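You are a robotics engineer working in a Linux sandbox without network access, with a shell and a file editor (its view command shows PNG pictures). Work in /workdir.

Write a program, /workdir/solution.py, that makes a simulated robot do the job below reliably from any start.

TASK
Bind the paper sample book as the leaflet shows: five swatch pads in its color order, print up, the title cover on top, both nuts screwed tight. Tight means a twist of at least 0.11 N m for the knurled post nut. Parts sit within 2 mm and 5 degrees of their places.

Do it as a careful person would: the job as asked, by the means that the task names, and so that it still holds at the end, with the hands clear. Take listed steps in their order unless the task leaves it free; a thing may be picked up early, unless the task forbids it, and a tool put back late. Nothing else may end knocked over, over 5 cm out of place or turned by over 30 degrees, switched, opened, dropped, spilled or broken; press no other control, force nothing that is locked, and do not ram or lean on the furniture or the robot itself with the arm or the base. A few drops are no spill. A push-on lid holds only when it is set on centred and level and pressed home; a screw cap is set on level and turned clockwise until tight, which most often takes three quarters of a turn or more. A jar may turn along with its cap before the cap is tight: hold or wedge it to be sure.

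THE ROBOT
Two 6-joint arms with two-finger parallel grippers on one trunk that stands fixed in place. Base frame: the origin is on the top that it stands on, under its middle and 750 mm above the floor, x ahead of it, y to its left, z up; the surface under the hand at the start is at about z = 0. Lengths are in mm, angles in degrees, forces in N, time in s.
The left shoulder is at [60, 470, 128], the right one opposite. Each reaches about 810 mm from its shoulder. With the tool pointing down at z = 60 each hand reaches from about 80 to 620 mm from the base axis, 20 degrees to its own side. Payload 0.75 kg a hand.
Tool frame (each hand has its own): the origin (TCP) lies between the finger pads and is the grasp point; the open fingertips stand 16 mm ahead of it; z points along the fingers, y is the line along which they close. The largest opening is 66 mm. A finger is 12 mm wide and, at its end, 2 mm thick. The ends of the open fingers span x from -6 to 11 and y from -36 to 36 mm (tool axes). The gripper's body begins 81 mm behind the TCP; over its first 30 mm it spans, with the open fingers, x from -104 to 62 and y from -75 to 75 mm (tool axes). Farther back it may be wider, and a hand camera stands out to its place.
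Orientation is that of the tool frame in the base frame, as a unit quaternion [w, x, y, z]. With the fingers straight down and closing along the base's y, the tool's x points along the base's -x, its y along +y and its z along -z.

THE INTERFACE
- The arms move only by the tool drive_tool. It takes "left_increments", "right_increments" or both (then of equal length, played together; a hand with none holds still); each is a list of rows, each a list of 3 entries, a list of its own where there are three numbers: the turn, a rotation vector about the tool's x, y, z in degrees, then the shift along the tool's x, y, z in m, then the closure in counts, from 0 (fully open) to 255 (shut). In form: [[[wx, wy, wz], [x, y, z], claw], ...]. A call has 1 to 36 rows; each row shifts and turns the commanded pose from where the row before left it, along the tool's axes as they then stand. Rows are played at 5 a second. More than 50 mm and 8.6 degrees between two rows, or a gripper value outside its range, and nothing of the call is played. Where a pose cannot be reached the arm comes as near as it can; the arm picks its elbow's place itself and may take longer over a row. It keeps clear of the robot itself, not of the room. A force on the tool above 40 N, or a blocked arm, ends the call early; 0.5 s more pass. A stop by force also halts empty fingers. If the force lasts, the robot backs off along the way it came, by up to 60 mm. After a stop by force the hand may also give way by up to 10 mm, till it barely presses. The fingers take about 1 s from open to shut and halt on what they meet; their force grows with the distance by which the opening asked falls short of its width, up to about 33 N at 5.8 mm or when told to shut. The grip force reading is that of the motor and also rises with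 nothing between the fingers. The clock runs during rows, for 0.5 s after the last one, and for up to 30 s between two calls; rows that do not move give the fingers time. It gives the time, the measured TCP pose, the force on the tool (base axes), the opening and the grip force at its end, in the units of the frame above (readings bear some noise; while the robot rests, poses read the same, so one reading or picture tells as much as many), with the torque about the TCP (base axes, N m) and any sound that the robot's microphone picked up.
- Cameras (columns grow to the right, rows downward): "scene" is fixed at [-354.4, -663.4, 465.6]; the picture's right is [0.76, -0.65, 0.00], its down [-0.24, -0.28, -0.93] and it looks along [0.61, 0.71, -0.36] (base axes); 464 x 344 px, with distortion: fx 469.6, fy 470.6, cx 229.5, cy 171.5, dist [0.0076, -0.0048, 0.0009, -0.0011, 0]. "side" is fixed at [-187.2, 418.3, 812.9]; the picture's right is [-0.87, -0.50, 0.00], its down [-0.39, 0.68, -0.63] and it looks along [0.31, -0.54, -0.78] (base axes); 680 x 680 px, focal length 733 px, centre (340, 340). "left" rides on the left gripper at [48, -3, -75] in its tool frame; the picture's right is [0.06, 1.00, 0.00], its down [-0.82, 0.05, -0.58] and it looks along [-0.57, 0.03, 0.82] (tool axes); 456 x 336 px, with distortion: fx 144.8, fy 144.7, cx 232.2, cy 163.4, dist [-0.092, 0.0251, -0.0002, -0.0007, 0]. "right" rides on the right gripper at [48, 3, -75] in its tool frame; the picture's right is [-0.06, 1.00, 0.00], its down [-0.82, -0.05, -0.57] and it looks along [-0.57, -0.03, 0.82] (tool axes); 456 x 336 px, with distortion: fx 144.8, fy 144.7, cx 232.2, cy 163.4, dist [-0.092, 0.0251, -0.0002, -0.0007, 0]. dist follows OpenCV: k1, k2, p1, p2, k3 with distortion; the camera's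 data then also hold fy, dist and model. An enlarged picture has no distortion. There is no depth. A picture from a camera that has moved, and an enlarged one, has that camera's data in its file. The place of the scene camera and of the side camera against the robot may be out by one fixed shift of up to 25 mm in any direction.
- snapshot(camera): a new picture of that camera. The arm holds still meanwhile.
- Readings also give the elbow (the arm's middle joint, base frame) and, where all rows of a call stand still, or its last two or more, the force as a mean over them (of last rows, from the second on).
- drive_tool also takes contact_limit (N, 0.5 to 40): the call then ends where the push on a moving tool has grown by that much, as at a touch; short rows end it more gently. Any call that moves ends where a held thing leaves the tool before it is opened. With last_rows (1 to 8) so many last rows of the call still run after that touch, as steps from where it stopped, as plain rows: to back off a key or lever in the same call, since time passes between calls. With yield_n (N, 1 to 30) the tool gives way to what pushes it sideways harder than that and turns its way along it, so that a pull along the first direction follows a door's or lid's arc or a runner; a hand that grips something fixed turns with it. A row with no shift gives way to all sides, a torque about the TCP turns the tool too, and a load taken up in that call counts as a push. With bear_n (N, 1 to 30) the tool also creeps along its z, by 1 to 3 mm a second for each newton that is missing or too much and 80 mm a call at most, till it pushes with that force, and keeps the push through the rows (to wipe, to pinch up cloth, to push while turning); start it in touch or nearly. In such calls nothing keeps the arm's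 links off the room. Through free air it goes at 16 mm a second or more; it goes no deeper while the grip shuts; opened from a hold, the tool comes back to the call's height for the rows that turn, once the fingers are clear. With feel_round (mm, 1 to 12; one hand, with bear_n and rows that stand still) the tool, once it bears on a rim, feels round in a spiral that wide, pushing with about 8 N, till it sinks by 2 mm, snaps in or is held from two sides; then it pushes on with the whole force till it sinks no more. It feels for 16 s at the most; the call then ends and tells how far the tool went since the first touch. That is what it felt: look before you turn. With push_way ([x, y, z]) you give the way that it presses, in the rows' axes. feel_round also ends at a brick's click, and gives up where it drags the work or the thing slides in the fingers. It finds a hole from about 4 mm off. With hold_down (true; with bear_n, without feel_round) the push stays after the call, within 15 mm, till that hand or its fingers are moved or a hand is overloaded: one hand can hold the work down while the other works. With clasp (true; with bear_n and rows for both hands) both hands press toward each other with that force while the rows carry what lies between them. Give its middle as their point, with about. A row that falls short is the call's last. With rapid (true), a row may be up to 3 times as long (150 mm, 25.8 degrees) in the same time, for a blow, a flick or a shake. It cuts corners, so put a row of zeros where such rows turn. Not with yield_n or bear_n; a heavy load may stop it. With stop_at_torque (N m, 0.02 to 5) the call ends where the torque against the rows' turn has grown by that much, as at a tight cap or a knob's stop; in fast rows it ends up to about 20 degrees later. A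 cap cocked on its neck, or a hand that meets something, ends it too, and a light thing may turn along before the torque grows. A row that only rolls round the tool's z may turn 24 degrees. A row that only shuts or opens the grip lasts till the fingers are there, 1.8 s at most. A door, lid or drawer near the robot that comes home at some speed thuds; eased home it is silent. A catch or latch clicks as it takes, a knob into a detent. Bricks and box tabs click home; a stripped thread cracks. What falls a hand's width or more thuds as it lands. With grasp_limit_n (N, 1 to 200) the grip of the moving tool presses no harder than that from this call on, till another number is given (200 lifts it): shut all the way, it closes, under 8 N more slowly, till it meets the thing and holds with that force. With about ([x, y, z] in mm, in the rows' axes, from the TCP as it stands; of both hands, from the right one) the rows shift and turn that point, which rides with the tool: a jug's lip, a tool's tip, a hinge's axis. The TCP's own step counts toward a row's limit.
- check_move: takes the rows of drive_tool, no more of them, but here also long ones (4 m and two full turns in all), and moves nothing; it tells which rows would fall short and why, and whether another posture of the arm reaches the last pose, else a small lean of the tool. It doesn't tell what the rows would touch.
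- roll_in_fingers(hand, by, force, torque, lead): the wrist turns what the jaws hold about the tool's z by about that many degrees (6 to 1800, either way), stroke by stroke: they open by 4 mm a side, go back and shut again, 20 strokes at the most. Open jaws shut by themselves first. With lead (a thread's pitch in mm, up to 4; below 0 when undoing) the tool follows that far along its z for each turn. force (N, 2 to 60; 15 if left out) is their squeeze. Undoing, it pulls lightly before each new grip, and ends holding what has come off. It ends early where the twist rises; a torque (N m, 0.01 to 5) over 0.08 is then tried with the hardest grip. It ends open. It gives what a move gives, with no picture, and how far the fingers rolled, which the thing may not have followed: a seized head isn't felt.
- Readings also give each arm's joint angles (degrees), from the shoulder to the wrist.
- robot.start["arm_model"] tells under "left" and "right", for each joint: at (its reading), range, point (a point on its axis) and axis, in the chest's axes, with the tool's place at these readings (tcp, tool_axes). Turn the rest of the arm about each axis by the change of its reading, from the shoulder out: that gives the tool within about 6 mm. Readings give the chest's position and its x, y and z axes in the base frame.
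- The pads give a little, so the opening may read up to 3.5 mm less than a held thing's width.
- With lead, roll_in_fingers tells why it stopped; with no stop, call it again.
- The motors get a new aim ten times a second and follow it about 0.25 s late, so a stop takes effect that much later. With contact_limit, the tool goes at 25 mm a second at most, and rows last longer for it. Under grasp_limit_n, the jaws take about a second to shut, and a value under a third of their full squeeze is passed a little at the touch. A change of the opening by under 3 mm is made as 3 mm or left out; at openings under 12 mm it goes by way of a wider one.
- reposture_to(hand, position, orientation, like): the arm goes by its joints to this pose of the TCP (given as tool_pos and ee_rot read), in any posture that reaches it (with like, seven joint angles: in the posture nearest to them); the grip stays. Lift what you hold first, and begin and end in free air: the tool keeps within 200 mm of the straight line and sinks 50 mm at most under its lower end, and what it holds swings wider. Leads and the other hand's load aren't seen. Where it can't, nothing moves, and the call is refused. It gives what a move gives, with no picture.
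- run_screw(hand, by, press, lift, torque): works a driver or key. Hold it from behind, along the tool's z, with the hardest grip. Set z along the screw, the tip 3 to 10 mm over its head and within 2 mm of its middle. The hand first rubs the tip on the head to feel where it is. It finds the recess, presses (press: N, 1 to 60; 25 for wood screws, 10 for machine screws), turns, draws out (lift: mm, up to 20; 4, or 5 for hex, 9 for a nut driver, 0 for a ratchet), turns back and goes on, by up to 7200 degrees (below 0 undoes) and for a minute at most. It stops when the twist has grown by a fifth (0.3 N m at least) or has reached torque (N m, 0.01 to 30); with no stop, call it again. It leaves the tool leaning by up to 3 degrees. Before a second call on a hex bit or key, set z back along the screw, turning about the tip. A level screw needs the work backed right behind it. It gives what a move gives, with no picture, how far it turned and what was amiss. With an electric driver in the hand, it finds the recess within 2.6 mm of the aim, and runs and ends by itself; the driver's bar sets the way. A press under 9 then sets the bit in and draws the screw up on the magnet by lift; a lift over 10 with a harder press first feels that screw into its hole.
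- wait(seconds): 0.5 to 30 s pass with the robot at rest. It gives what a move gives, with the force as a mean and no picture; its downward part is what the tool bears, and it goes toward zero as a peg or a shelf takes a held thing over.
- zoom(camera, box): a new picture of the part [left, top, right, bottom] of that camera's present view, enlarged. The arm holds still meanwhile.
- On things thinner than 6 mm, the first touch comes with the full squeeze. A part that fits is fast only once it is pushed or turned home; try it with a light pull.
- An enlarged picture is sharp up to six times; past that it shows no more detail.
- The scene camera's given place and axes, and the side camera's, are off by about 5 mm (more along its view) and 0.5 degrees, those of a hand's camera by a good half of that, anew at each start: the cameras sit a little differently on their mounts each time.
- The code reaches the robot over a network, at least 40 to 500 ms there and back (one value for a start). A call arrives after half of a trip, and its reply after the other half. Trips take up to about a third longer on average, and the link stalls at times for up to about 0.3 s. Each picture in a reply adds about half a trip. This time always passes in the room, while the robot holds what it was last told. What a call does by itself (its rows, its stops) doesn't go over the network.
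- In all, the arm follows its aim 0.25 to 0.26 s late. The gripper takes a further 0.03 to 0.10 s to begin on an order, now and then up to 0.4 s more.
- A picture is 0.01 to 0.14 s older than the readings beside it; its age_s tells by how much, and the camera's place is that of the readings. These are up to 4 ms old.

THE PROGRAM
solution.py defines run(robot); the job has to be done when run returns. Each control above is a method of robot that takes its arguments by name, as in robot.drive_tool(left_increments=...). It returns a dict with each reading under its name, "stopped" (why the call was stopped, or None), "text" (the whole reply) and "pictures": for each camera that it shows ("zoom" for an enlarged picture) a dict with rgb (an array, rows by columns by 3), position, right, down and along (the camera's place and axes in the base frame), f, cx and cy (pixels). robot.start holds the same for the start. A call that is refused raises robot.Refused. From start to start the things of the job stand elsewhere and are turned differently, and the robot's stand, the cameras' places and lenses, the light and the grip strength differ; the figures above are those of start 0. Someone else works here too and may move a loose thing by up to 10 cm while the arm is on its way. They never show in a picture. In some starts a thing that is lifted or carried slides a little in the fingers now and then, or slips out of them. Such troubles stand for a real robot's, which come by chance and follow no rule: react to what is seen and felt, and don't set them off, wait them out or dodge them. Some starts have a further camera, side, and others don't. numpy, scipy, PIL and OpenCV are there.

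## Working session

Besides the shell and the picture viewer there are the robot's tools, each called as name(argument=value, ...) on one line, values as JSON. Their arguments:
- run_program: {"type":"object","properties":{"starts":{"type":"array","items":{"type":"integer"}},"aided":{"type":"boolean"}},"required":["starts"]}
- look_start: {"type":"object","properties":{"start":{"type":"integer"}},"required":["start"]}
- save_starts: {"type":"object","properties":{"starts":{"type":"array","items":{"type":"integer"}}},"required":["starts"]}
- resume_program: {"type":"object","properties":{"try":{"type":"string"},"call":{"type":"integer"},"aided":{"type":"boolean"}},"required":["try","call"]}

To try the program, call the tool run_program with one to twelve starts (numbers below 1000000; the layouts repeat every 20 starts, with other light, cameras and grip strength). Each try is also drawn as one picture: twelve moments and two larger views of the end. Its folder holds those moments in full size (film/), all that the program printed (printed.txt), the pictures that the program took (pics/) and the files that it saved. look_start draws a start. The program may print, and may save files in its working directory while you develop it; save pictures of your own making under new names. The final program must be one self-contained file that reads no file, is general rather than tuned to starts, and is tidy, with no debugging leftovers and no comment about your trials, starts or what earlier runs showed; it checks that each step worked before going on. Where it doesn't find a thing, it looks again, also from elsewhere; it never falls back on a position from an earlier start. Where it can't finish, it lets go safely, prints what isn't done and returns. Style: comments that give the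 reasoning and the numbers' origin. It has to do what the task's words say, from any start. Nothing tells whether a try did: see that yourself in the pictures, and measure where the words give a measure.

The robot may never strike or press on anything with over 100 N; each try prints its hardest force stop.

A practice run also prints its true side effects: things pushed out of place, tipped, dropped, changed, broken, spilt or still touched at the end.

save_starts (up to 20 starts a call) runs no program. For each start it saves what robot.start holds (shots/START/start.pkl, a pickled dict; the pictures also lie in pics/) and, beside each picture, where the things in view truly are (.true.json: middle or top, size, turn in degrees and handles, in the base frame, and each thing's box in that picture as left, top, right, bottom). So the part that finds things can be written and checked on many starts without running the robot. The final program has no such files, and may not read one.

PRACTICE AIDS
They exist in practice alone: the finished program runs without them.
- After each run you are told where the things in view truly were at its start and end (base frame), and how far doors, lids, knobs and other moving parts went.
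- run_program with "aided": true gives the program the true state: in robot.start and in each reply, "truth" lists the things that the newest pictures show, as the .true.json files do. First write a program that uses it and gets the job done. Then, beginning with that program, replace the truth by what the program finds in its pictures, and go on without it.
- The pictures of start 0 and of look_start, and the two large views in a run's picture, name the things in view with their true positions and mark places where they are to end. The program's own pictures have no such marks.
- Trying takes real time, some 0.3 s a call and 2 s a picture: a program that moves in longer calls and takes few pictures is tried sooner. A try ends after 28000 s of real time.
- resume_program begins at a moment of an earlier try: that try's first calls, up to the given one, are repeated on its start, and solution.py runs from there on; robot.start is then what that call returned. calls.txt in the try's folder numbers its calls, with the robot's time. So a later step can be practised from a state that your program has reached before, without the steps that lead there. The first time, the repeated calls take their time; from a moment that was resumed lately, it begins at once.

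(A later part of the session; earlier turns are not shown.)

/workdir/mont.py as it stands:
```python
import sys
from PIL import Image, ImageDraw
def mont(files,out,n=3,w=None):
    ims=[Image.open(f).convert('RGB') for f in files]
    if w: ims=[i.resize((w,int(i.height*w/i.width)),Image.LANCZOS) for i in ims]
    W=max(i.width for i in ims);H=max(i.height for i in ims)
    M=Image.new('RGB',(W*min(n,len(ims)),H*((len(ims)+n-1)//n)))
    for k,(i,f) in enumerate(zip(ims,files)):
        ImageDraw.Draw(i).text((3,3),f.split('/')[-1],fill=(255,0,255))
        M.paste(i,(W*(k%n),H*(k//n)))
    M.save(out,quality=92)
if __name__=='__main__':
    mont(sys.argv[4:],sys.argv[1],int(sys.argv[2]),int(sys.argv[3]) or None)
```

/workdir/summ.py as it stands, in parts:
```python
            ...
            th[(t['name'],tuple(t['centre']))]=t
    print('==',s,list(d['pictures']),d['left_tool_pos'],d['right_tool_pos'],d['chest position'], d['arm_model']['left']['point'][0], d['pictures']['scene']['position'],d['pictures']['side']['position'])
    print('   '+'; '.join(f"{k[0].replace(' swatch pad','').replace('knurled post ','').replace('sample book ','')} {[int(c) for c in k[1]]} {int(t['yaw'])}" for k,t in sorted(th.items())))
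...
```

```bash
cd /workdir; cut -c1-150 runs/003_start12/printed.txt | sed 's/right cmd//' | head -52; ls runs/003_start12/; ls runs/003_start12/pics | grep png | head -24 | tr '\n' ' '
```

```text
1.4 left cmd [300. 330. 220.] err [ 1.3 -1.  -0.8] [ 0.3  0.7 -0.1] F [4.4, -3.8, 2.1] 65.9 [30.2, -14.5, 0.0, 107.3, 0.1, 88.0, 30.1] None
3.8  [ 300. -400.  220.] err [3.  0.6 0.5] [0.6 0.1 0.1] F [5.3, 2.1, 2.2] 65.9 [15.7, -20.1, 0.0, 112.0, 0.5, 88.1, 15.6] None
7.4  [275.  10. 130.] err [ 1.1 -0.1  5.4] [ 0.4 -0.6 -0.4] F [-3.8, -10.9, -3.1] 65.9 [65.9, 35.9, 0.0, 54.3, -0.4, 89.2, -26.7] None
8.2  [275.  10.  90.] err [ 2.7  3.4 11.7] [ 0.7 -0.7 -0.3] F [0.8, 1.9, 3.1] 65.9 [65.9, 37.0, 0.0, 58.8, -0.4, 83.2, -26.8] None
10.1  [385.  16. 138.] err [-24.7  -0.1  -3.6] [ 0.4 -0.4 -0.1] F [-2.8, -5.5, -1.1] 65.9 [58.3, 57.1, 0.0, 14.8, -0.1, 107.6, -34.6] None
10.9  [385.  16.  98.] err [-25.3  -1.6 -26.5] [-1.7  1.  -0.1] F [10.0, 17.1, 0.8] 65.9 [58.3, 53.5, 0.0, 34.2, -0.1, 94.3, -34.6] None
13.3  [ 313. -214.  143.] err [-25.8   0.6 -15.1] [-0.3  0.5 -0. ] F [4.8, 6.0, 0.8] 65.9 [48.4, 0.4, 0.0, 109.0, 0.2, 71.2, -44.8] None
14.1  [ 313. -214.  103.] err [-25.6  -1.2  -1.7] [ 1.  -0.6 -0. ] F [1.3, 0.9, 3.3] 65.9 [48.1, 1.1, 0.0, 113.7, 0.2, 64.1, -45.0] None
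17.6  [275. -60. 160.] err [-23.9  -5.6  -7.6] [ 0.5 -0.5  0.3] F [-3.6, -8.1, -3.5] 65.9 [64.7, 17.8, 0.0, 80.6, -0.1, 81.0, 64.4] None
18.9  [200. -41.  70.] err [-23.1  -4.1  -2.9] [ 1.  -0.6  0. ] F [1.0, 1.2, 3.7] 65.9 [74.7, 20.8, 0.0, 92.9, -0.3, 65.3, 74.8] None
19.8  [200. -41. 110.] err [-25.2  -8.7 -23.8] [-1.4  0.   0. ] F [0.2, 0.5, -4.0] 65.9 [74.9, 20.1, 0.0, 90.1, -0.3, 71.1, 74.9] None
22.8  [275.  10. 110.] err [-26.   -3.2  -5.8] [ 0.6 -0.6 -0.2] F [-4.4, -10.5, -2.7] 65.9 [68.5, 33.1, 0.0, 65.2, -0.4, 81.0, -24.2] None
24.0  [277.  10. 110.] err [-25.7  -3.   -5.2] [ 0.3 -0.3 -0. ] F [-4.0, -11.2, -2.1] 65.9 [68.2, 33.5, 0.0, 64.3, -0.3, 81.7, -24.8] None
25.4  [279.  10. 110.] err [-25.8  -3.5  -6.1] [ 0.3 -0.3 -0. ] F [-3.9, -11.6, -3.0] 65.9 [68.0, 33.6, 0.0, 64.3, -0.3, 81.7, -25.0] None
26.7  [281.  10. 110.] err [-25.1  -3.4  -5.7] [ 0.3 -0.3 -0. ] F [-5.2, -9.7, -2.5] 65.9 [67.8, 33.8, 0.0, 63.8, -0.3, 81.9, -25.2] None
28.1  [283.  10. 110.] err [-25.4  -2.9  -5.6] [ 0.3 -0.3 -0. ] F [-4.6, -10.3, -2.8] 65.9 [67.6, 34.0, 0.0, 63.5, -0.3, 82.1, -25.4] None
29.4  [287.  10. 110.] err [-25.5  -3.7  -5.8] [ 0.3 -0.3 -0. ] F [-4.0, -8.3, -2.2] 65.9 [67.2, 34.3, 0.0, 63.0, -0.3, 82.3, -25.8] None
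30.7  [291.  10. 110.] err [-25.3  -2.7  -5. ] [ 0.3 -0.3 -0. ] F [-4.7, -11.2, -1.6] 65.9 [66.8, 34.8, 0.0, 62.1, -0.3, 82.7, -26.2] None
32.1  [287.  10. 110.] err [-22.6  -2.4  -5.3] [ 0.3 -0.3  0.1] F [0.2, 1.6, 0.8] 65.9 [66.9, 34.8, 0.0, 62.1, -0.3, 82.7, -26.2] None
33.4  [283.  10. 110.] err [-22.6  -1.8  -6.8] [ 0.  -0.3  0.1] F [1.7, 4.2, 2.2] 65.9 [67.3, 34.8, 0.0, 62.4, -0.3, 82.7, -25.7] None
34.8  [281.  10. 110.] err [-23.7  -2.3 -11.6] [-0.2 -0.2  0.1] F [2.7, 6.6, 2.4] 65.9 [67.7, 34.8, 0.0, 63.3, -0.3, 82.0, -25.4] None
36.1  [279.  10. 110.] err [-24.1  -2.8 -14.3] [-0.4 -0.1  0.1] F [2.8, 8.9, 1.7] 65.9 [67.9, 34.8, 0.0, 63.8, -0.3, 81.8, -25.2] None
37.5  [277.  10. 110.] err [-24.1  -2.9 -15.5] [-0.6 -0.   0.1] F [3.1, 8.9, 2.2] 65.9 [68.1, 34.8, 0.0, 64.1, -0.3, 81.7, -25.0] None
38.8  [275.  10. 110.] err [-24.4  -3.1 -17.6] [-0.8 -0.   0.1] F [4.3, 10.1, 1.3] 65.9 [68.3, 34.8, 0.0, 64.5, -0.3, 81.5, -24.8] None
40.1  [273.  10. 110.] err [-23.9  -3.  -18.4] [-0.9  0.1  0.1] F [3.9, 10.6, 2.0] 65.9 [68.5, 34.8, 0.0, 64.6, -0.3, 81.4, -24.6] None
41.5  [271.  10. 110.] err [-24.3  -3.3 -21.4] [-1.1  0.1  0.1] F [3.6, 9.0, -1.1] 65.9 [68.7, 34.8, 0.0, 65.2, -0.3, 81.1, -24.4] None
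42.8  [267.  10. 110.] err [-24.   -2.9 -22.6] [-1.3  0.1  0.1] F [5.4, 12.4, 0.7] 65.9 [69.1, 34.8, 0.0, 65.4, -0.4, 81.1, -23.9] None
44.1  [263.  10. 110.] err [-24.2  -3.1 -23.8] [-1.5  0.1  0.1] F [4.8, 11.9, 0.8] 65.9 [69.6, 34.6, 0.0, 66.1, -0.4, 80.8, -23.5] None
45.5  [267.  10. 110.] err [-27.4  -3.2 -23.6] [-1.5  0.1 -0. ] F [0.9, 1.0, -2.7] 65.9 [69.5, 34.6, 0.0, 66.1, -0.4, 80.8, -23.5] None
46.8  [271.  10. 110.] err [-27.   -3.9 -22.6] [-1.2  0.  -0. ] F [-1.6, -2.6, -3.1] 65.9 [69.0, 34.6, 0.0, 65.8, -0.4, 80.8, -23.9] None
48.1  [275.  10. 110.] err [-27.   -3.1 -18.3] [-0.7 -0.1 -0. ] F [-1.3, -4.1, -2.6] 65.9 [68.6, 34.6, 0.0, 65.0, -0.4, 81.1, -24.4] None
49.5  [275.  12. 110.] err [-26.2  -3.4 -14.6] [-0.4 -0.3 -0. ] F [-2.7, -6.5, -2.1] 65.9 [68.6, 34.6, 0.0, 64.3, -0.4, 81.4, -24.4] None
50.8  [275.  14. 110.] err [-25.8  -4.  -13. ] [-0.1 -0.2 -0. ] F [-3.0, -7.4, -3.3] 65.9 [68.6, 34.6, 0.0, 63.9, -0.4, 81.5, -24.4] None
52.2  [275.  16. 110.] err [-25.   -4.1  -9.4] [ 0.2 -0.5  0.1] F [-3.7, -10.2, -2.3] 65.9 [68.6, 34.6, 0.0, 63.2, -0.4, 81.8, -24.4] None
53.5  [275.  18. 110.] err [-25.2  -3.5  -6.5] [ 0.6 -0.6  0.1] F [-3.8, -11.4, -2.5] 65.9 [68.8, 34.8, 0.0, 62.3, -0.4, 82.2, -24.4] None
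54.8  [275.  22. 110.] err [-24.8  -4.   -6.4] [ 0.6 -0.6  0.1] F [-4.6, -11.2, -2.0] 65.9 [68.8, 35.7, 0.0, 60.7, -0.4, 82.9, -24.3] None
56.1  [275.  26. 110.] err [-25.6  -4.6  -6.6] [ 0.6 -0.6  0.1] F [-4.8, -11.5, -2.3] 65.9 [69.1, 36.4, 0.0, 59.6, -0.4, 83.4, -24.0] None
57.5  [275.  22. 110.] err [-26.2  -2.4  -9.5] [ 0.1 -0.4  0.1] F [2.0, 6.2, 1.5] 65.9 [69.1, 36.4, 0.0, 60.1, -0.4, 83.2, -24.0] None
58.8  [275.  18. 110.] err [-26.6  -2.4 -17.6] [-0.6 -0.1 -0. ] F [3.1, 9.8, 1.4] 65.9 [69.0, 36.4, 0.0, 61.7, -0.4, 82.6, -24.0] None
60.2  [275.  16. 110.] err [-26.8  -2.6 -21.5] [-1.1  0.1 -0. ] F [2.8, 9.3, 0.1] 65.9 [68.9, 36.4, 0.0, 62.4, -0.4, 82.2, -24.1] None
61.5  [275.  14. 110.] err [-26.6  -2.3 -23.6] [-1.3  0.1 -0. ] F [4.5, 13.0, 1.0] 65.9 [68.8, 36.4, 0.0, 62.9, -0.4, 82.1, -24.2] None
62.9  [275.  12. 110.] err [-26.2  -2.3 -23.7] [-1.5  0.1 -0. ] F [4.0, 12.3, -0.3] 65.9 [68.6, 36.0, 0.0, 63.6, -0.4, 81.8, -24.4] None
64.2  [275.  10. 110.] err [-26.5  -1.7 -23.4] [-1.4  0.2 -0. ] F [4.1, 12.8, -0.3] 65.9 [68.6, 35.7, 0.0, 64.1, -0.4, 81.6, -24.4] None
65.5  [275.   8. 110.] err [-26.6  -1.8 -23.2] [-1.4  0.2 -0. ] F [4.1, 12.2, 1.2] 65.9 [68.5, 35.2, 0.0, 64.9, -0.4, 81.3, -24.5] None
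66.9  [275.   6. 110.] err [-26.4  -3.  -23.5] [-1.5  0.1 -0. ] F [4.3, 12.8, 1.3] 65.9 [68.4, 34.5, 0.0, 66.1, -0.4, 80.8, -24.6] None
68.2  [275.   2. 110.] err [-25.7  -2.4 -23.3] [-1.3  0.1 -0. ] F [4.6, 11.7, 0.7] 65.9 [68.2, 33.8, 0.0, 67.3, -0.4, 80.2, -24.8] None
69.5  [275.  -2. 110.] err [-25.6  -1.9 -23. ] [-1.3  0.1 -0. ] F [4.7, 12.6, 1.1] 65.9 [68.0, 33.1, 0.0, 68.4, -0.4, 79.8, -24.9] None
70.9  [275.   2. 110.] err [-25.4  -4.6 -22.1] [-1.1  0.1 -0. ] F [-1.6, -2.8, -2.8] 65.9 [68.0, 33.1, 0.0, 68.2, -0.4, 79.8, -24.9] None
72.2  [275.   6. 110.] err [-24.5  -4.2 -14.2] [-0.2 -0.3  0.1] F [-2.3, -7.1, -2.6] 65.9 [68.2, 33.1, 0.0, 66.7, -0.4, 80.3, -24.9] None
73.5  [275.  10. 110.] err [-24.6  -3.5  -6.7] [ 0.5 -0.6  0.1] F [-4.1, -10.1, -2.7] 65.9 [68.4, 33.2, 0.0, 65.2, -0.4, 80.9, -24.8] None
74.8  [275.  10. 112.] err [-24.3  -3.4  -7.1] [ 0.5 -0.6  0.1] F [-4.6, -10.8, -2.2] 65.9 [68.4, 33.2, 0.0, 64.9, -0.4, 81.3, -24.8] None
76.2  [275.  10. 114.] err [-24.6  -3.9  -9.1] [ 0.3 -0.5  0.1] F [-3.2, -8.8, -1.5] 65.9 [68.4, 33.2, 0.0, 64.9, -0.4, 81.5, -24.8] None
calls.txt
film
film.png
log.pkl
pics
printed.txt
solution.py
000_left.png 000_right.png 000_scene.png 000_side.png 003_zoom.png 004_zoom.png 005_zoom.png 006_zoom.png 010_right.png 011_zoom.png 012_zoom.png 015_right.png 016_zoom.png 017_zoom.png 021_right.png 022_zoom.png 023_zoom.png 027_zoom.png 032_zoom.png 034_zoom.png 036_zoom.png 038_zoom.png 041_zoom.png 043_zoom.png 
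```

```bash
cd /workdir; P=runs/003_start12/pics; python3 mont.py v/a.jpg 3 0 $P/003_zoom.png $P/005_zoom.png $P/006_zoom.png;  python3 mont.py v/b.jpg 3 0 $P/010_right.png $P/011_zoom.png $P/012_zoom.png $P/015_right.png $P/016_zoom.png $P/017_zoom.png $P/021_right.png $P/022_zoom.png $P/023_zoom.png $P/027_zoom.png $P/032_zoom.png
```

```text
(no output)
```

View /workdir/v/a.jpg

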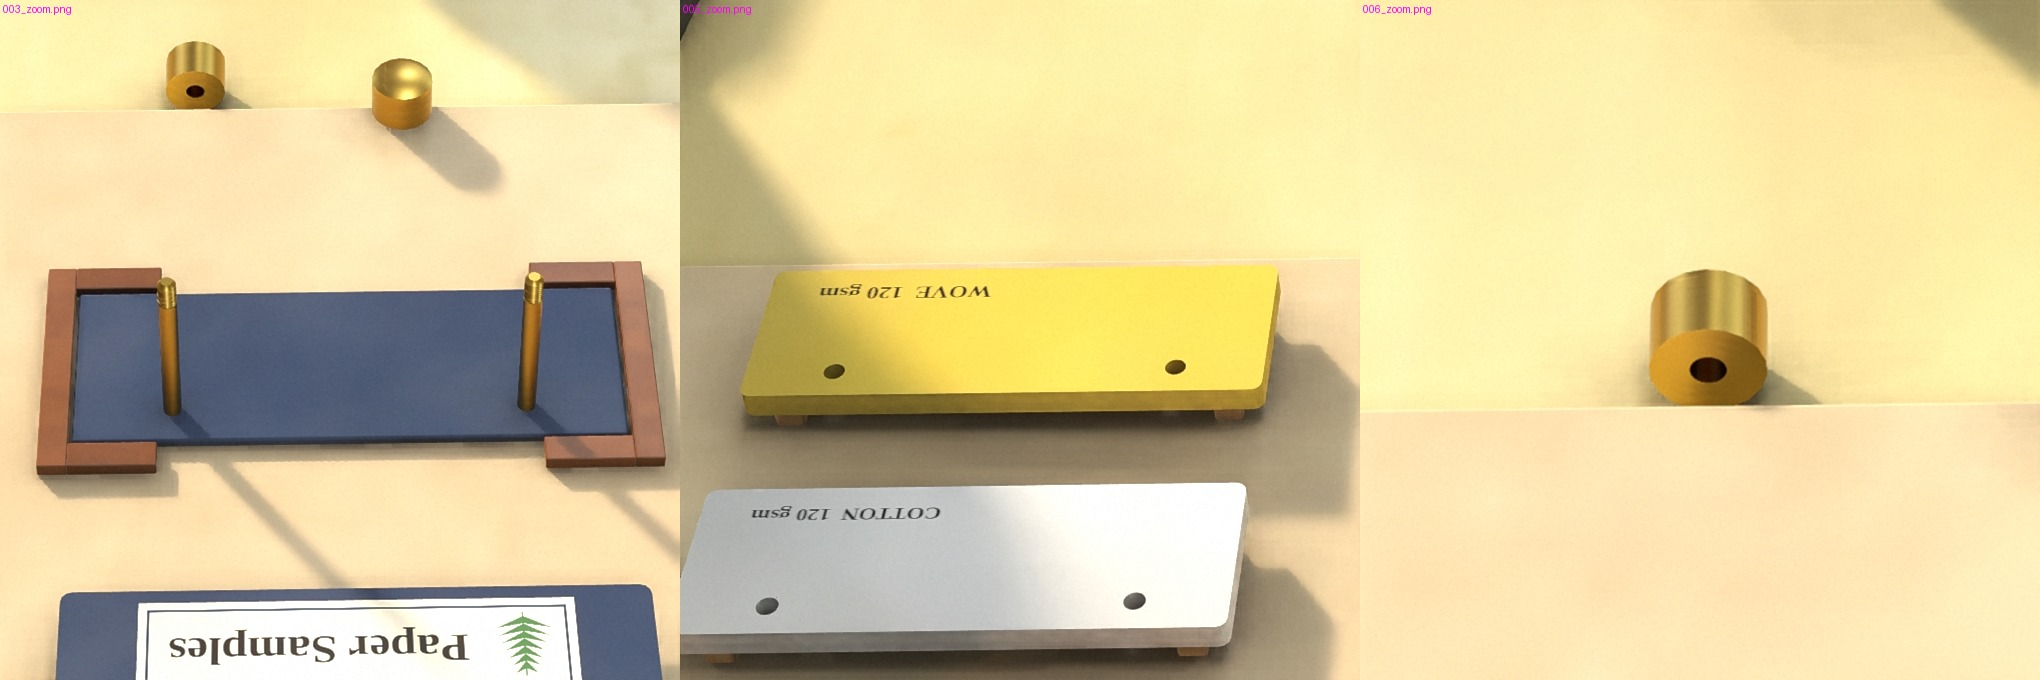

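View /workdir/v/b.jpg

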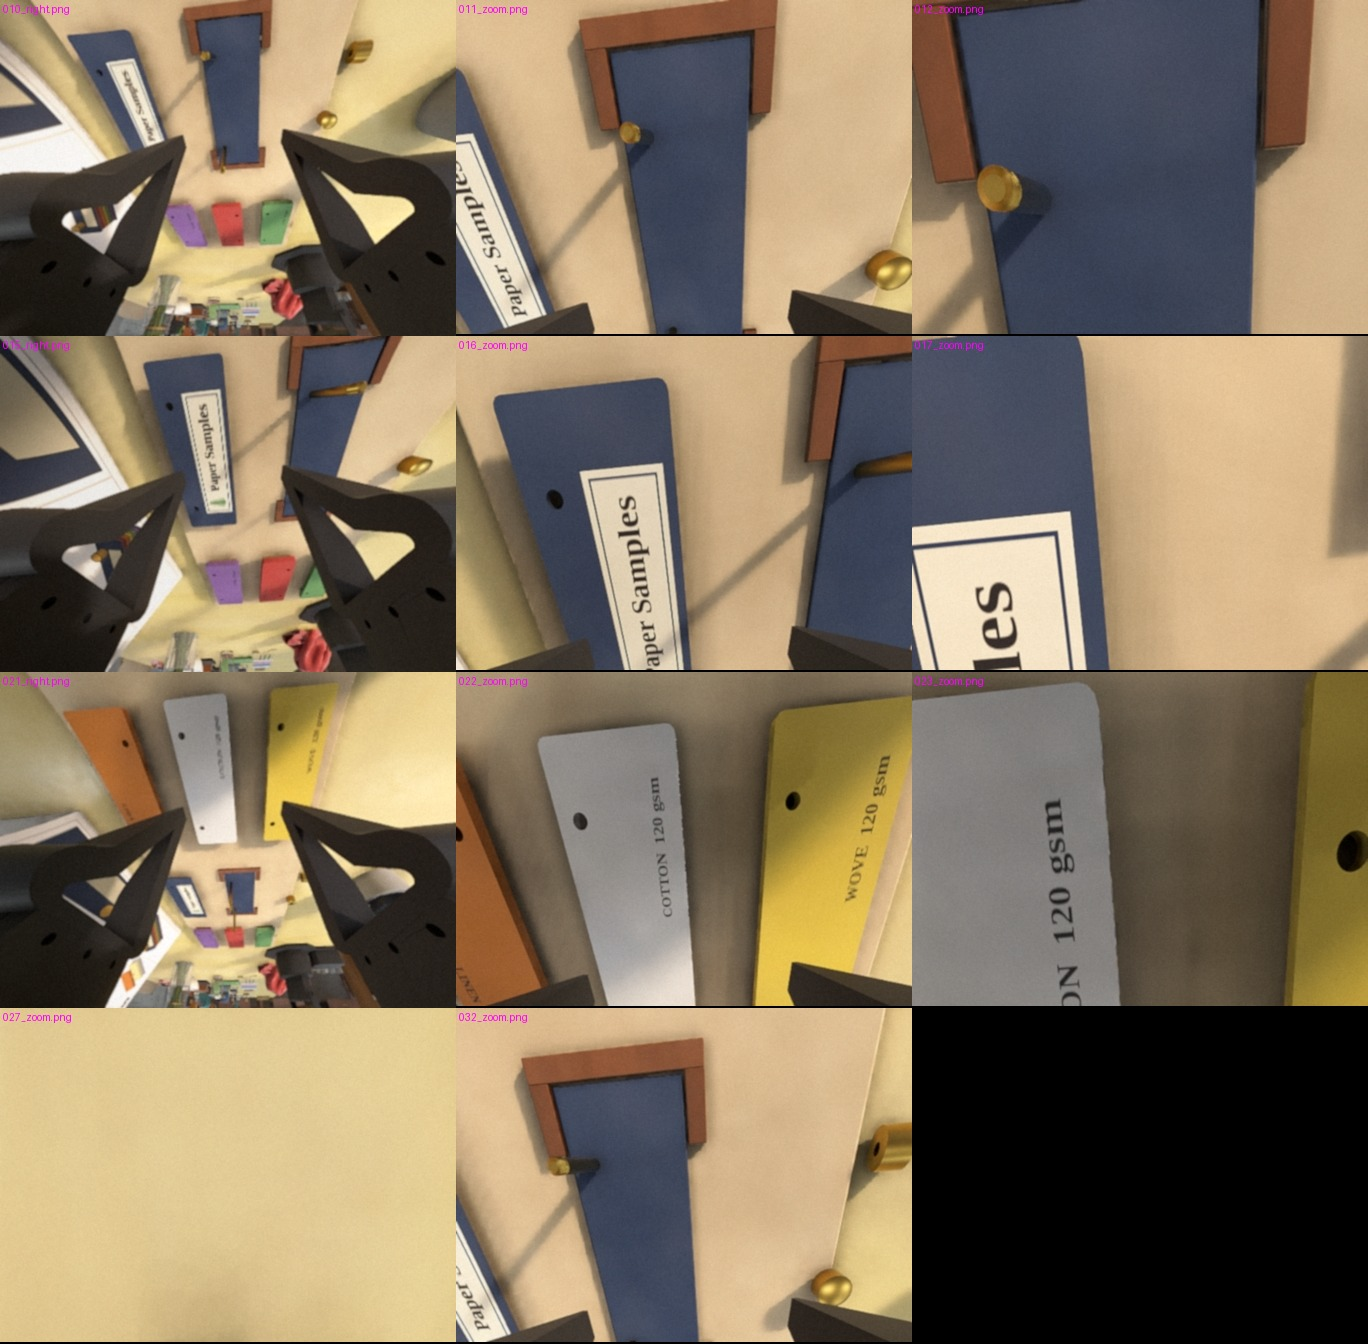

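```bash
cd /workdir; cat > vis0.py <<'E'
import numpy as np, cv2, pickle
from scipy.spatial.transform import Rotation as Rot
from scipy.ndimage import map_coordinates
def T_of(R,p):
    T=np.eye(4);T[:3,:3]=R;T[:3,3]=p;return T
def inv(T): return T_of(T[:3,:3].T,-T[:3,:3].T@T[:3,3])
def ap(T,P): return np.asarray(P)@T[:3,:3].T+T[:3,3]
def Rz(a): return Rot.from_euler('z',a,degrees=True).as_matrix()
def R_of(q): return Rot.from_quat([q[1],q[2],q[3],q[0]]).as_matrix()
def camT(pic):
    R=np.array([pic['right'],pic['down'],pic['along']]).T
    u,_,v=np.linalg.svd(R); return T_of(u@v,pic['position'])
def proj(pic,P):
    x=P[...,0]/P[...,2];y=P[...,1]/P[...,2]
    if 'dist' in pic:
        k1,k2,p1,p2,k3=pic['dist'];r=x*x+y*y;g=1+k1*r+k2*r*r+k3*r**3
        x,y=x*g+2*p1*x*y+p2*(r+2*x*x),y*g+p1*(r+2*y*y)+2*p2*x*y
    return np.stack([pic['f']*x+pic['cx'],pic.get('fy',pic['f'])*y+pic['cy']],-1)
def seg(a,b,step=3):
    a,b=np.array(a,float),np.array(b,float);L=np.linalg.norm(b-a);n=max(2,int(L/step))
    t=(np.arange(n)+.5)/n
    return np.hstack([a+np.outer(t,b-a),np.tile((b-a)/L,(n,1))])
def rect(L,W,z,m=4,step=3,c=(0,0)):
    l,w=L/2,W/2
    return np.vstack([seg([-l+m,-w,z],[l-m,-w,z],step),seg([l,-w+m,z],[l,w-m,z],step/2),seg([l-m,w,z],[-l+m,w,z],step),seg([-l,w-m,z],[-l,-w+m,z],step/2)])+[c[0],c[1],0,0,0,0]
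def fit(pic,M,T,radii=(12,8,5,3,2,2),verbose=False):
    img=cv2.GaussianBlur(pic['rgb'].astype(np.float32),(0,0),0.8);H,W=img.shape[:2]
    for r in radii:
        P=ap(T,M[:,:3]);u=proj(pic,P);t=proj(pic,ap(T,M[:,:3]+.1*M[:,3:]))-u;t/=np.linalg.norm(t,axis=1)[:,None]
        n=np.stack([t[:,1],-t[:,0]],1)
        s=np.arange(-r-1,r+1.01,.25)
        S=u[:,None]+n[:,None]*s[None,:,None]
        prof=sum(np.stack([map_coordinates(img[...,c],[S[...,1]+k*t[:,None,1],S[...,0]+k*t[:,None,0]],order=1,mode='nearest') for c in range(3)],-1) for k in(-1,0,1))/3
        g=np.linalg.norm(prof[:,8:]-prof[:,:-8],axis=2);ss=s[4:-4]
        k=g.argmax(1);ok=(k>0)&(k<len(ss)-1)&(u[:,0]>3)&(u[:,0]<W-3)&(u[:,1]>3)&(u[:,1]<H-3)&(g.max(1)>8)
        k=np.clip(k,1,len(ss)-2);i=np.arange(len(k));a,b,c=g[i,k-1],g[i,k],g[i,k+1]
        d=ss[k]+.25*.5*(a-c)/np.minimum(a-2*b+c,-1e-6)
        tgt=u+n*d[:,None]
        for it in range(5):
            def res(x): return ((proj(pic,ap(T@T_of(Rot.from_rotvec(x[:3]).as_matrix(),x[3:]),M[:,:3]))-tgt)*n).sum(1)
            e=res(np.zeros(6));J=np.stack([(res(np.eye(6)[j]*1e-5)-e)/1e-5 for j in range(6)],1)
            w=ok/(1+(e/(r/6))**2)
            x=-np.linalg.solve(J.T@(J*w[:,None])+1e-6*np.eye(6),J.T@(w*e))
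            T=T@T_of(Rot.from_rotvec(x[:3]).as_matrix(),x[3:])
    return T,np.median(abs(e[ok])),ok.mean()
def pnp(pic,P,U):
    K=np.array([[pic['f'],0,pic['cx']],[0,pic.get('fy',pic['f']),pic['cy']],[0,0,1]])
    ok,rv,tv=cv2.solvePnP(np.array(P,float),np.array(U,float),K,np.array(pic.get('dist',np.zeros(5)),float),flags=cv2.SOLVEPNP_IPPE)
    return T_of(cv2.Rodrigues(rv)[0],tv.ravel())
def rectify(pic,T,z,x0,x1,y0,y1,s=8):
    X,Y=np.meshgrid(np.arange(x0,x1,1/s),np.arange(y1,y0,-1/s))
    u=proj(pic,ap(T,np.stack([X,Y,X*0+z],-1))).astype(np.float32)
    im=cv2.remap(pic['rgb'],u[...,0],u[...,1],cv2.INTER_CUBIC).copy()
    for x in range(int(np.ceil(x0/10))*10,int(x1),10):
        for y in range(int(np.ceil(y0/10))*10,int(y1),10):
            cv2.drawMarker(im,(int((x-x0)*s),int((y1-y)*s)),(255,0,255),cv2.MARKER_CROSS,7)
        cv2.putText(im,str(x),(int((x-x0)*s)-10,12),0,.4,(0,255,255))
    for y in range(int(np.ceil(y0/10))*10,int(y1),10): cv2.putText(im,str(y),(0,int((y1-y)*s)),0,.4,(0,255,255))
    return im
E
cat > m1.py <<'E'
from vis0 import *
L=pickle.load(open('runs/003_start12/log.pkl','rb'))['log']
Z=[e for e in L if e['kind']=='zoom']
pic=Z[0]['r']['pictures']['zoom']
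# object frame: x along length (yaw -87), y toward the holes (+x base), z up, origin top face
def refine_known_tilt(pic,M,pw,yaw,U,P):
    T=inv(camT(pic))@T_of(Rz(yaw),pw)
    d=(np.array(U)-proj(pic,ap(T,P))).mean(0)
    T[:2,3]+=d*T[2,3]/pic['f']
    return fit(pic,M,T,(6,4,3,2,2))
T,e,o=refine_known_tilt(pic,rect(150,54,0),[275,10,15],-87,[[79,295],[616,288],[627,434],[73,441]],[[75,-27,0],[-75,-27,0],[-75,27,0],[75,27,0]])
print(np.round(camT(pic)@T,3),e,o)
a=rectify(pic,T,0,-95,95,-45,45,8); b=rectify(pic,T,2,-95,95,-45,45,8)
pic2=Z[2]['r']['pictures']['zoom']
T2,e,o=refine_known_tilt(pic2,rect(146,50,0),[228,-219,28],-87,[[97,272],[600,266],[589,388],[58,394]],[[73,-25,0],[-73,-25,0],[-73,25,0],[73,25,0]])
print(np.round(camT(pic2)@T2,3),e,o)
c=rectify(pic2,T2,0,-95,95,-35,45,8)
cv2.imwrite('v/a.png',np.vstack([a,c])[...,::-1])
E
python3 m1.py
```

```text
[[ 5.70000e-02  9.98000e-01  1.00000e-03  2.80026e+02]
 [-9.98000e-01  5.70000e-02 -4.00000e-03  1.12400e+01]
 [-4.00000e-03 -0.00000e+00  1.00000e+00  2.11600e+01]
 [ 0.00000e+00  0.00000e+00  0.00000e+00  1.00000e+00]] 0.1779331535093943 0.7662337662337663
[[ 5.80000e-02  9.98000e-01  0.00000e+00  2.37542e+02]
 [-9.98000e-01  5.80000e-02 -2.00000e-03 -2.16543e+02]
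 [-2.00000e-03 -0.00000e+00  1.00000e+00  3.88560e+01]
 [ 0.00000e+00  0.00000e+00  0.00000e+00  1.00000e+00]] 0.14112879422424446 0.9932432432432432
```

View /workdir/v/a.png

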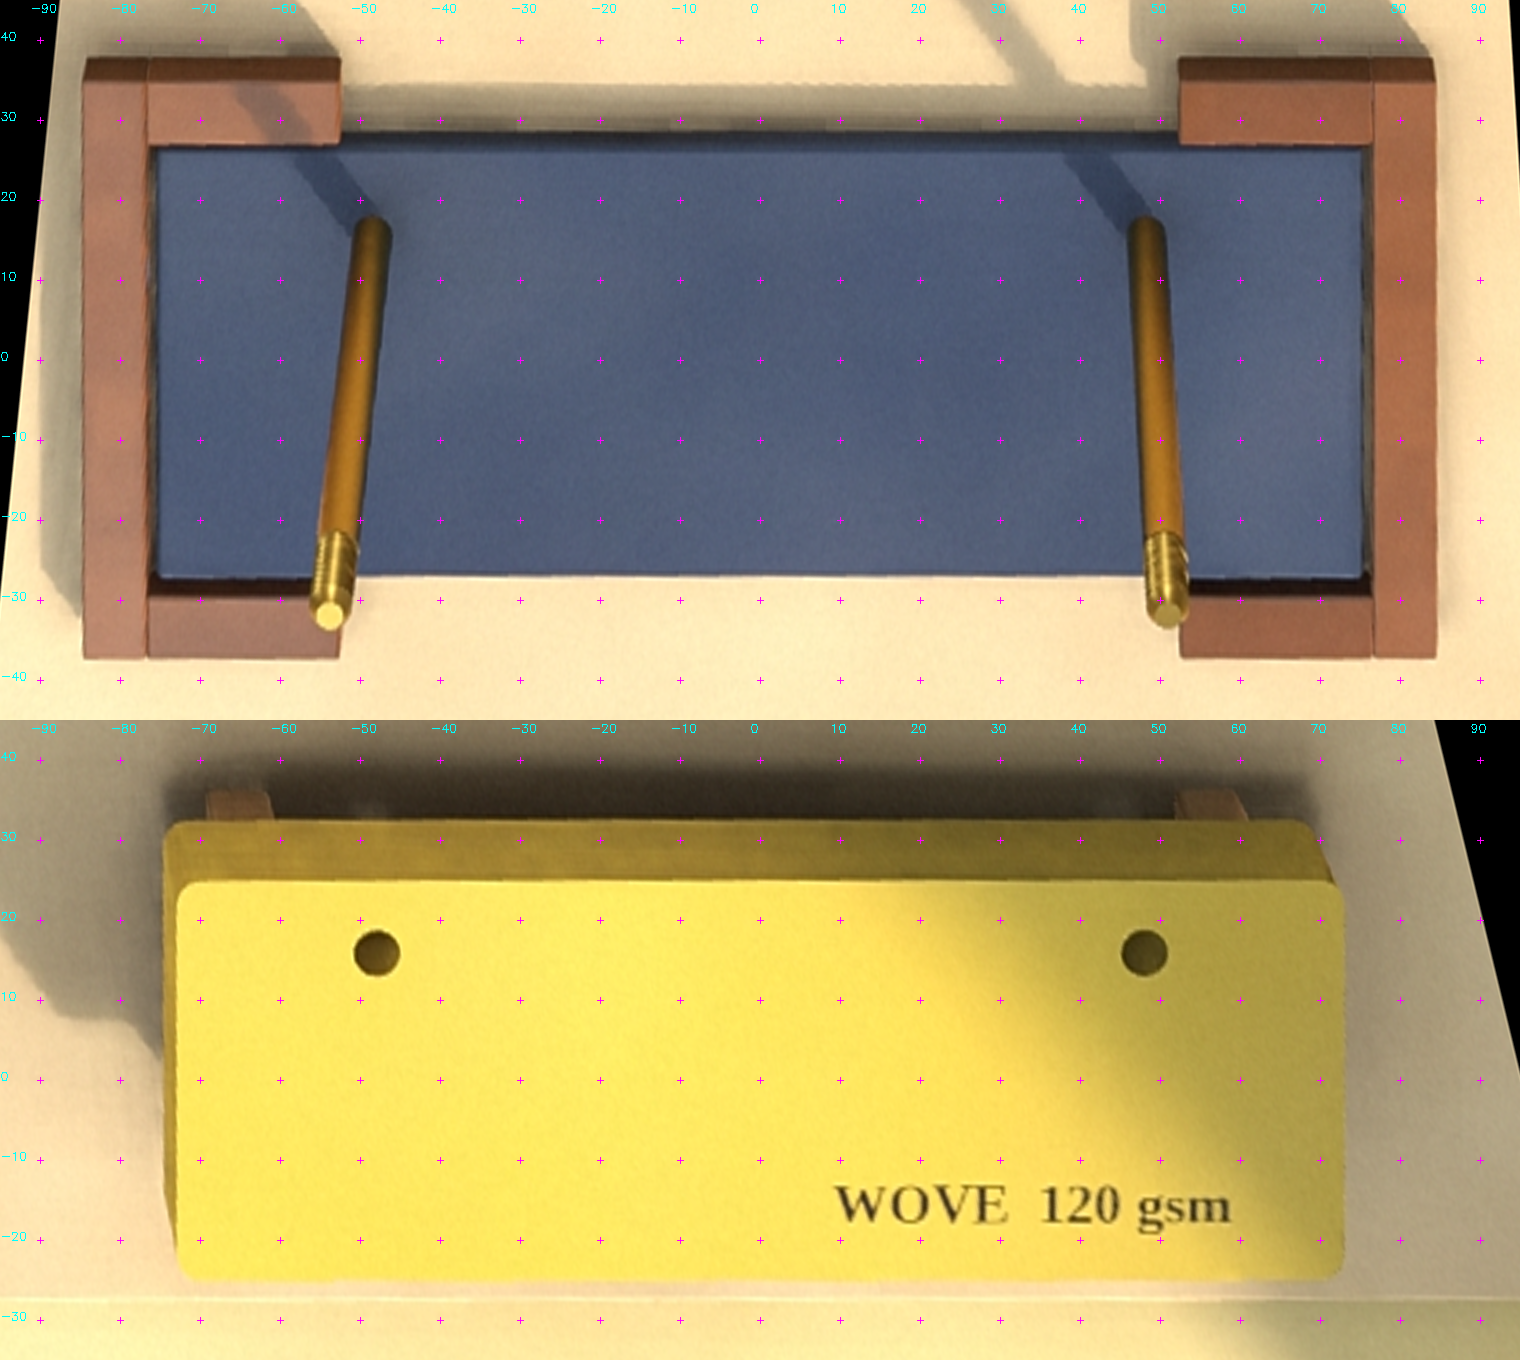

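```bash
cd /workdir; cat > kin0.py <<'E'
import numpy as np
from vis0 import *
class Kin:
    def __init__(s,start,h):
        m=start['arm_model'][h]; idx=[0,1,3,4,5,6]
        s.at=np.array(m['at'])[idx]; s.pt=np.array(m['point'])[idx]+[0,0,128]; s.ax=np.array(m['axis'])[idx]; s.ax/=np.linalg.norm(s.ax,axis=1)[:,None]
        u,_,v=np.linalg.svd(np.array(m['tool_axes']).T); s.T0=T_of(u@v,np.array(m['tcp'])+[0,0,128]); s.idx=idx
    def fk(s,q,jac=False):
        T=np.eye(4);A=[];P=[]
        for a,p,d in zip(s.ax,s.pt,q-s.at):
            A.append(T[:3,:3]@a);P.append(ap(T,p))
            R=Rot.from_rotvec(a*np.radians(d)).as_matrix();T=T@T_of(R,p-R@p)
        T=T@s.T0
        if not jac: return T
        A=np.array(A);return T,np.vstack([np.cross(A,T[:3,3]-np.array(P)).T*np.pi/180,A.T])
    def ik(s,T,q):
        q=np.array(q,float)
        for i in range(20):
            F,J=s.fk(q,True);e=np.r_[T[:3,3]-F[:3,3],Rot.from_matrix(T[:3,:3]@F[:3,:3].T).as_rotvec(degrees=True)]
            q+=np.linalg.solve(J,e)
        return q
def readT(r,h): return T_of(R_of(r[h+'_ee_rot']),r[h+'_tool_pos'])
def diff(A,B): return np.r_[A[:3,3]-B[:3,3],Rot.from_matrix(A[:3,:3]@B[:3,:3].T).as_rotvec(degrees=True)]
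E
cat > m2.py <<'E'
from kin0 import *
np.set_printoptions(suppress=True,precision=2,linewidth=200)
D=pickle.load(open('runs/003_start12/log.pkl','rb'));L=D['log'];K=Kin(D['start'],'right')
M=[seg([-50,27,15],[50,27,15]),seg([-50,-27,15],[50,-27,15])]
for sx in(-1,1):
    M+=[seg([sx*84.3,-35,16],[sx*84.3,35,16],2),seg([sx*76.3,-26,16],[sx*76.3,26,16],2)]
    for sy in(-1,1): M+=[seg([sx*83,sy*36.2,16],[sx*54,sy*36.2,16],2),seg([sx*52.5,sy*35,16],[sx*52.5,sy*29.5,16],1.5)]
M=np.vstack(M); M=M[M[:,0]>-45]
W=T_of(Rz(-87),[275,10,0])
E=None
i0=[i for i,e in enumerate(L) if e['kind']=='zoom' and e['box']==[130,0,330,150]][3]
out=[]
for e in L[i0:]:
    if e['kind']!='zoom': g=e; continue
    pic=e['r']['pictures']['zoom'];C=camT(pic)
    if E is None:
        T=pnp(pic,[[84.3,36.2,16],[84.3,-36.2,16],[52.5,-36.2,16],[-40,-27,15.99],[-40,27,15.99]][:3]+[[75,27,16]],[[66,51],[247,31],[250,134],[98,80]]); T=fit(pic,M,T,(8,6,4,3,2,2))[0]
    else: T=inv(C)@E
    T,err,ok=fit(pic,M,T,(6,4,3,2,2,2))
    E=C@T
    Tr=readT(g['r'],'right'); true=W@inv(E)@Tr
    q=np.array(g['r']['right_joint angles'])[K.idx]; qr=K.ik(Tr,q); qt=K.ik(true,q)
    print(Tr[:3,3],diff(true,Tr),round(err,2),'qr',qr,'fkerr',diff(K.fk(q),Tr)[:3])
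    out.append((Tr,true,qr,qt,g['cmd']['right'],g['r']))
pickle.dump(out,open('m2.pkl','wb'))
E
python3 m2.py
```

```text
numpy/_core/fromnumeric.py:3860: RuntimeWarning: Mean of empty slice.
  return _methods._mean(a, axis=axis, dtype=dtype,
numpy/_core/_methods.py:144: RuntimeWarning: invalid value encountered in scalar divide
  ret = ret.dtype.type(ret / rcount)
Traceback (most recent call last):
  File "/workdir/m2.py", line 21, in <module>
    Tr=readT(g['r'],'right'); true=W@inv(E)@Tr
             ^
NameError: name 'g' is not defined
```

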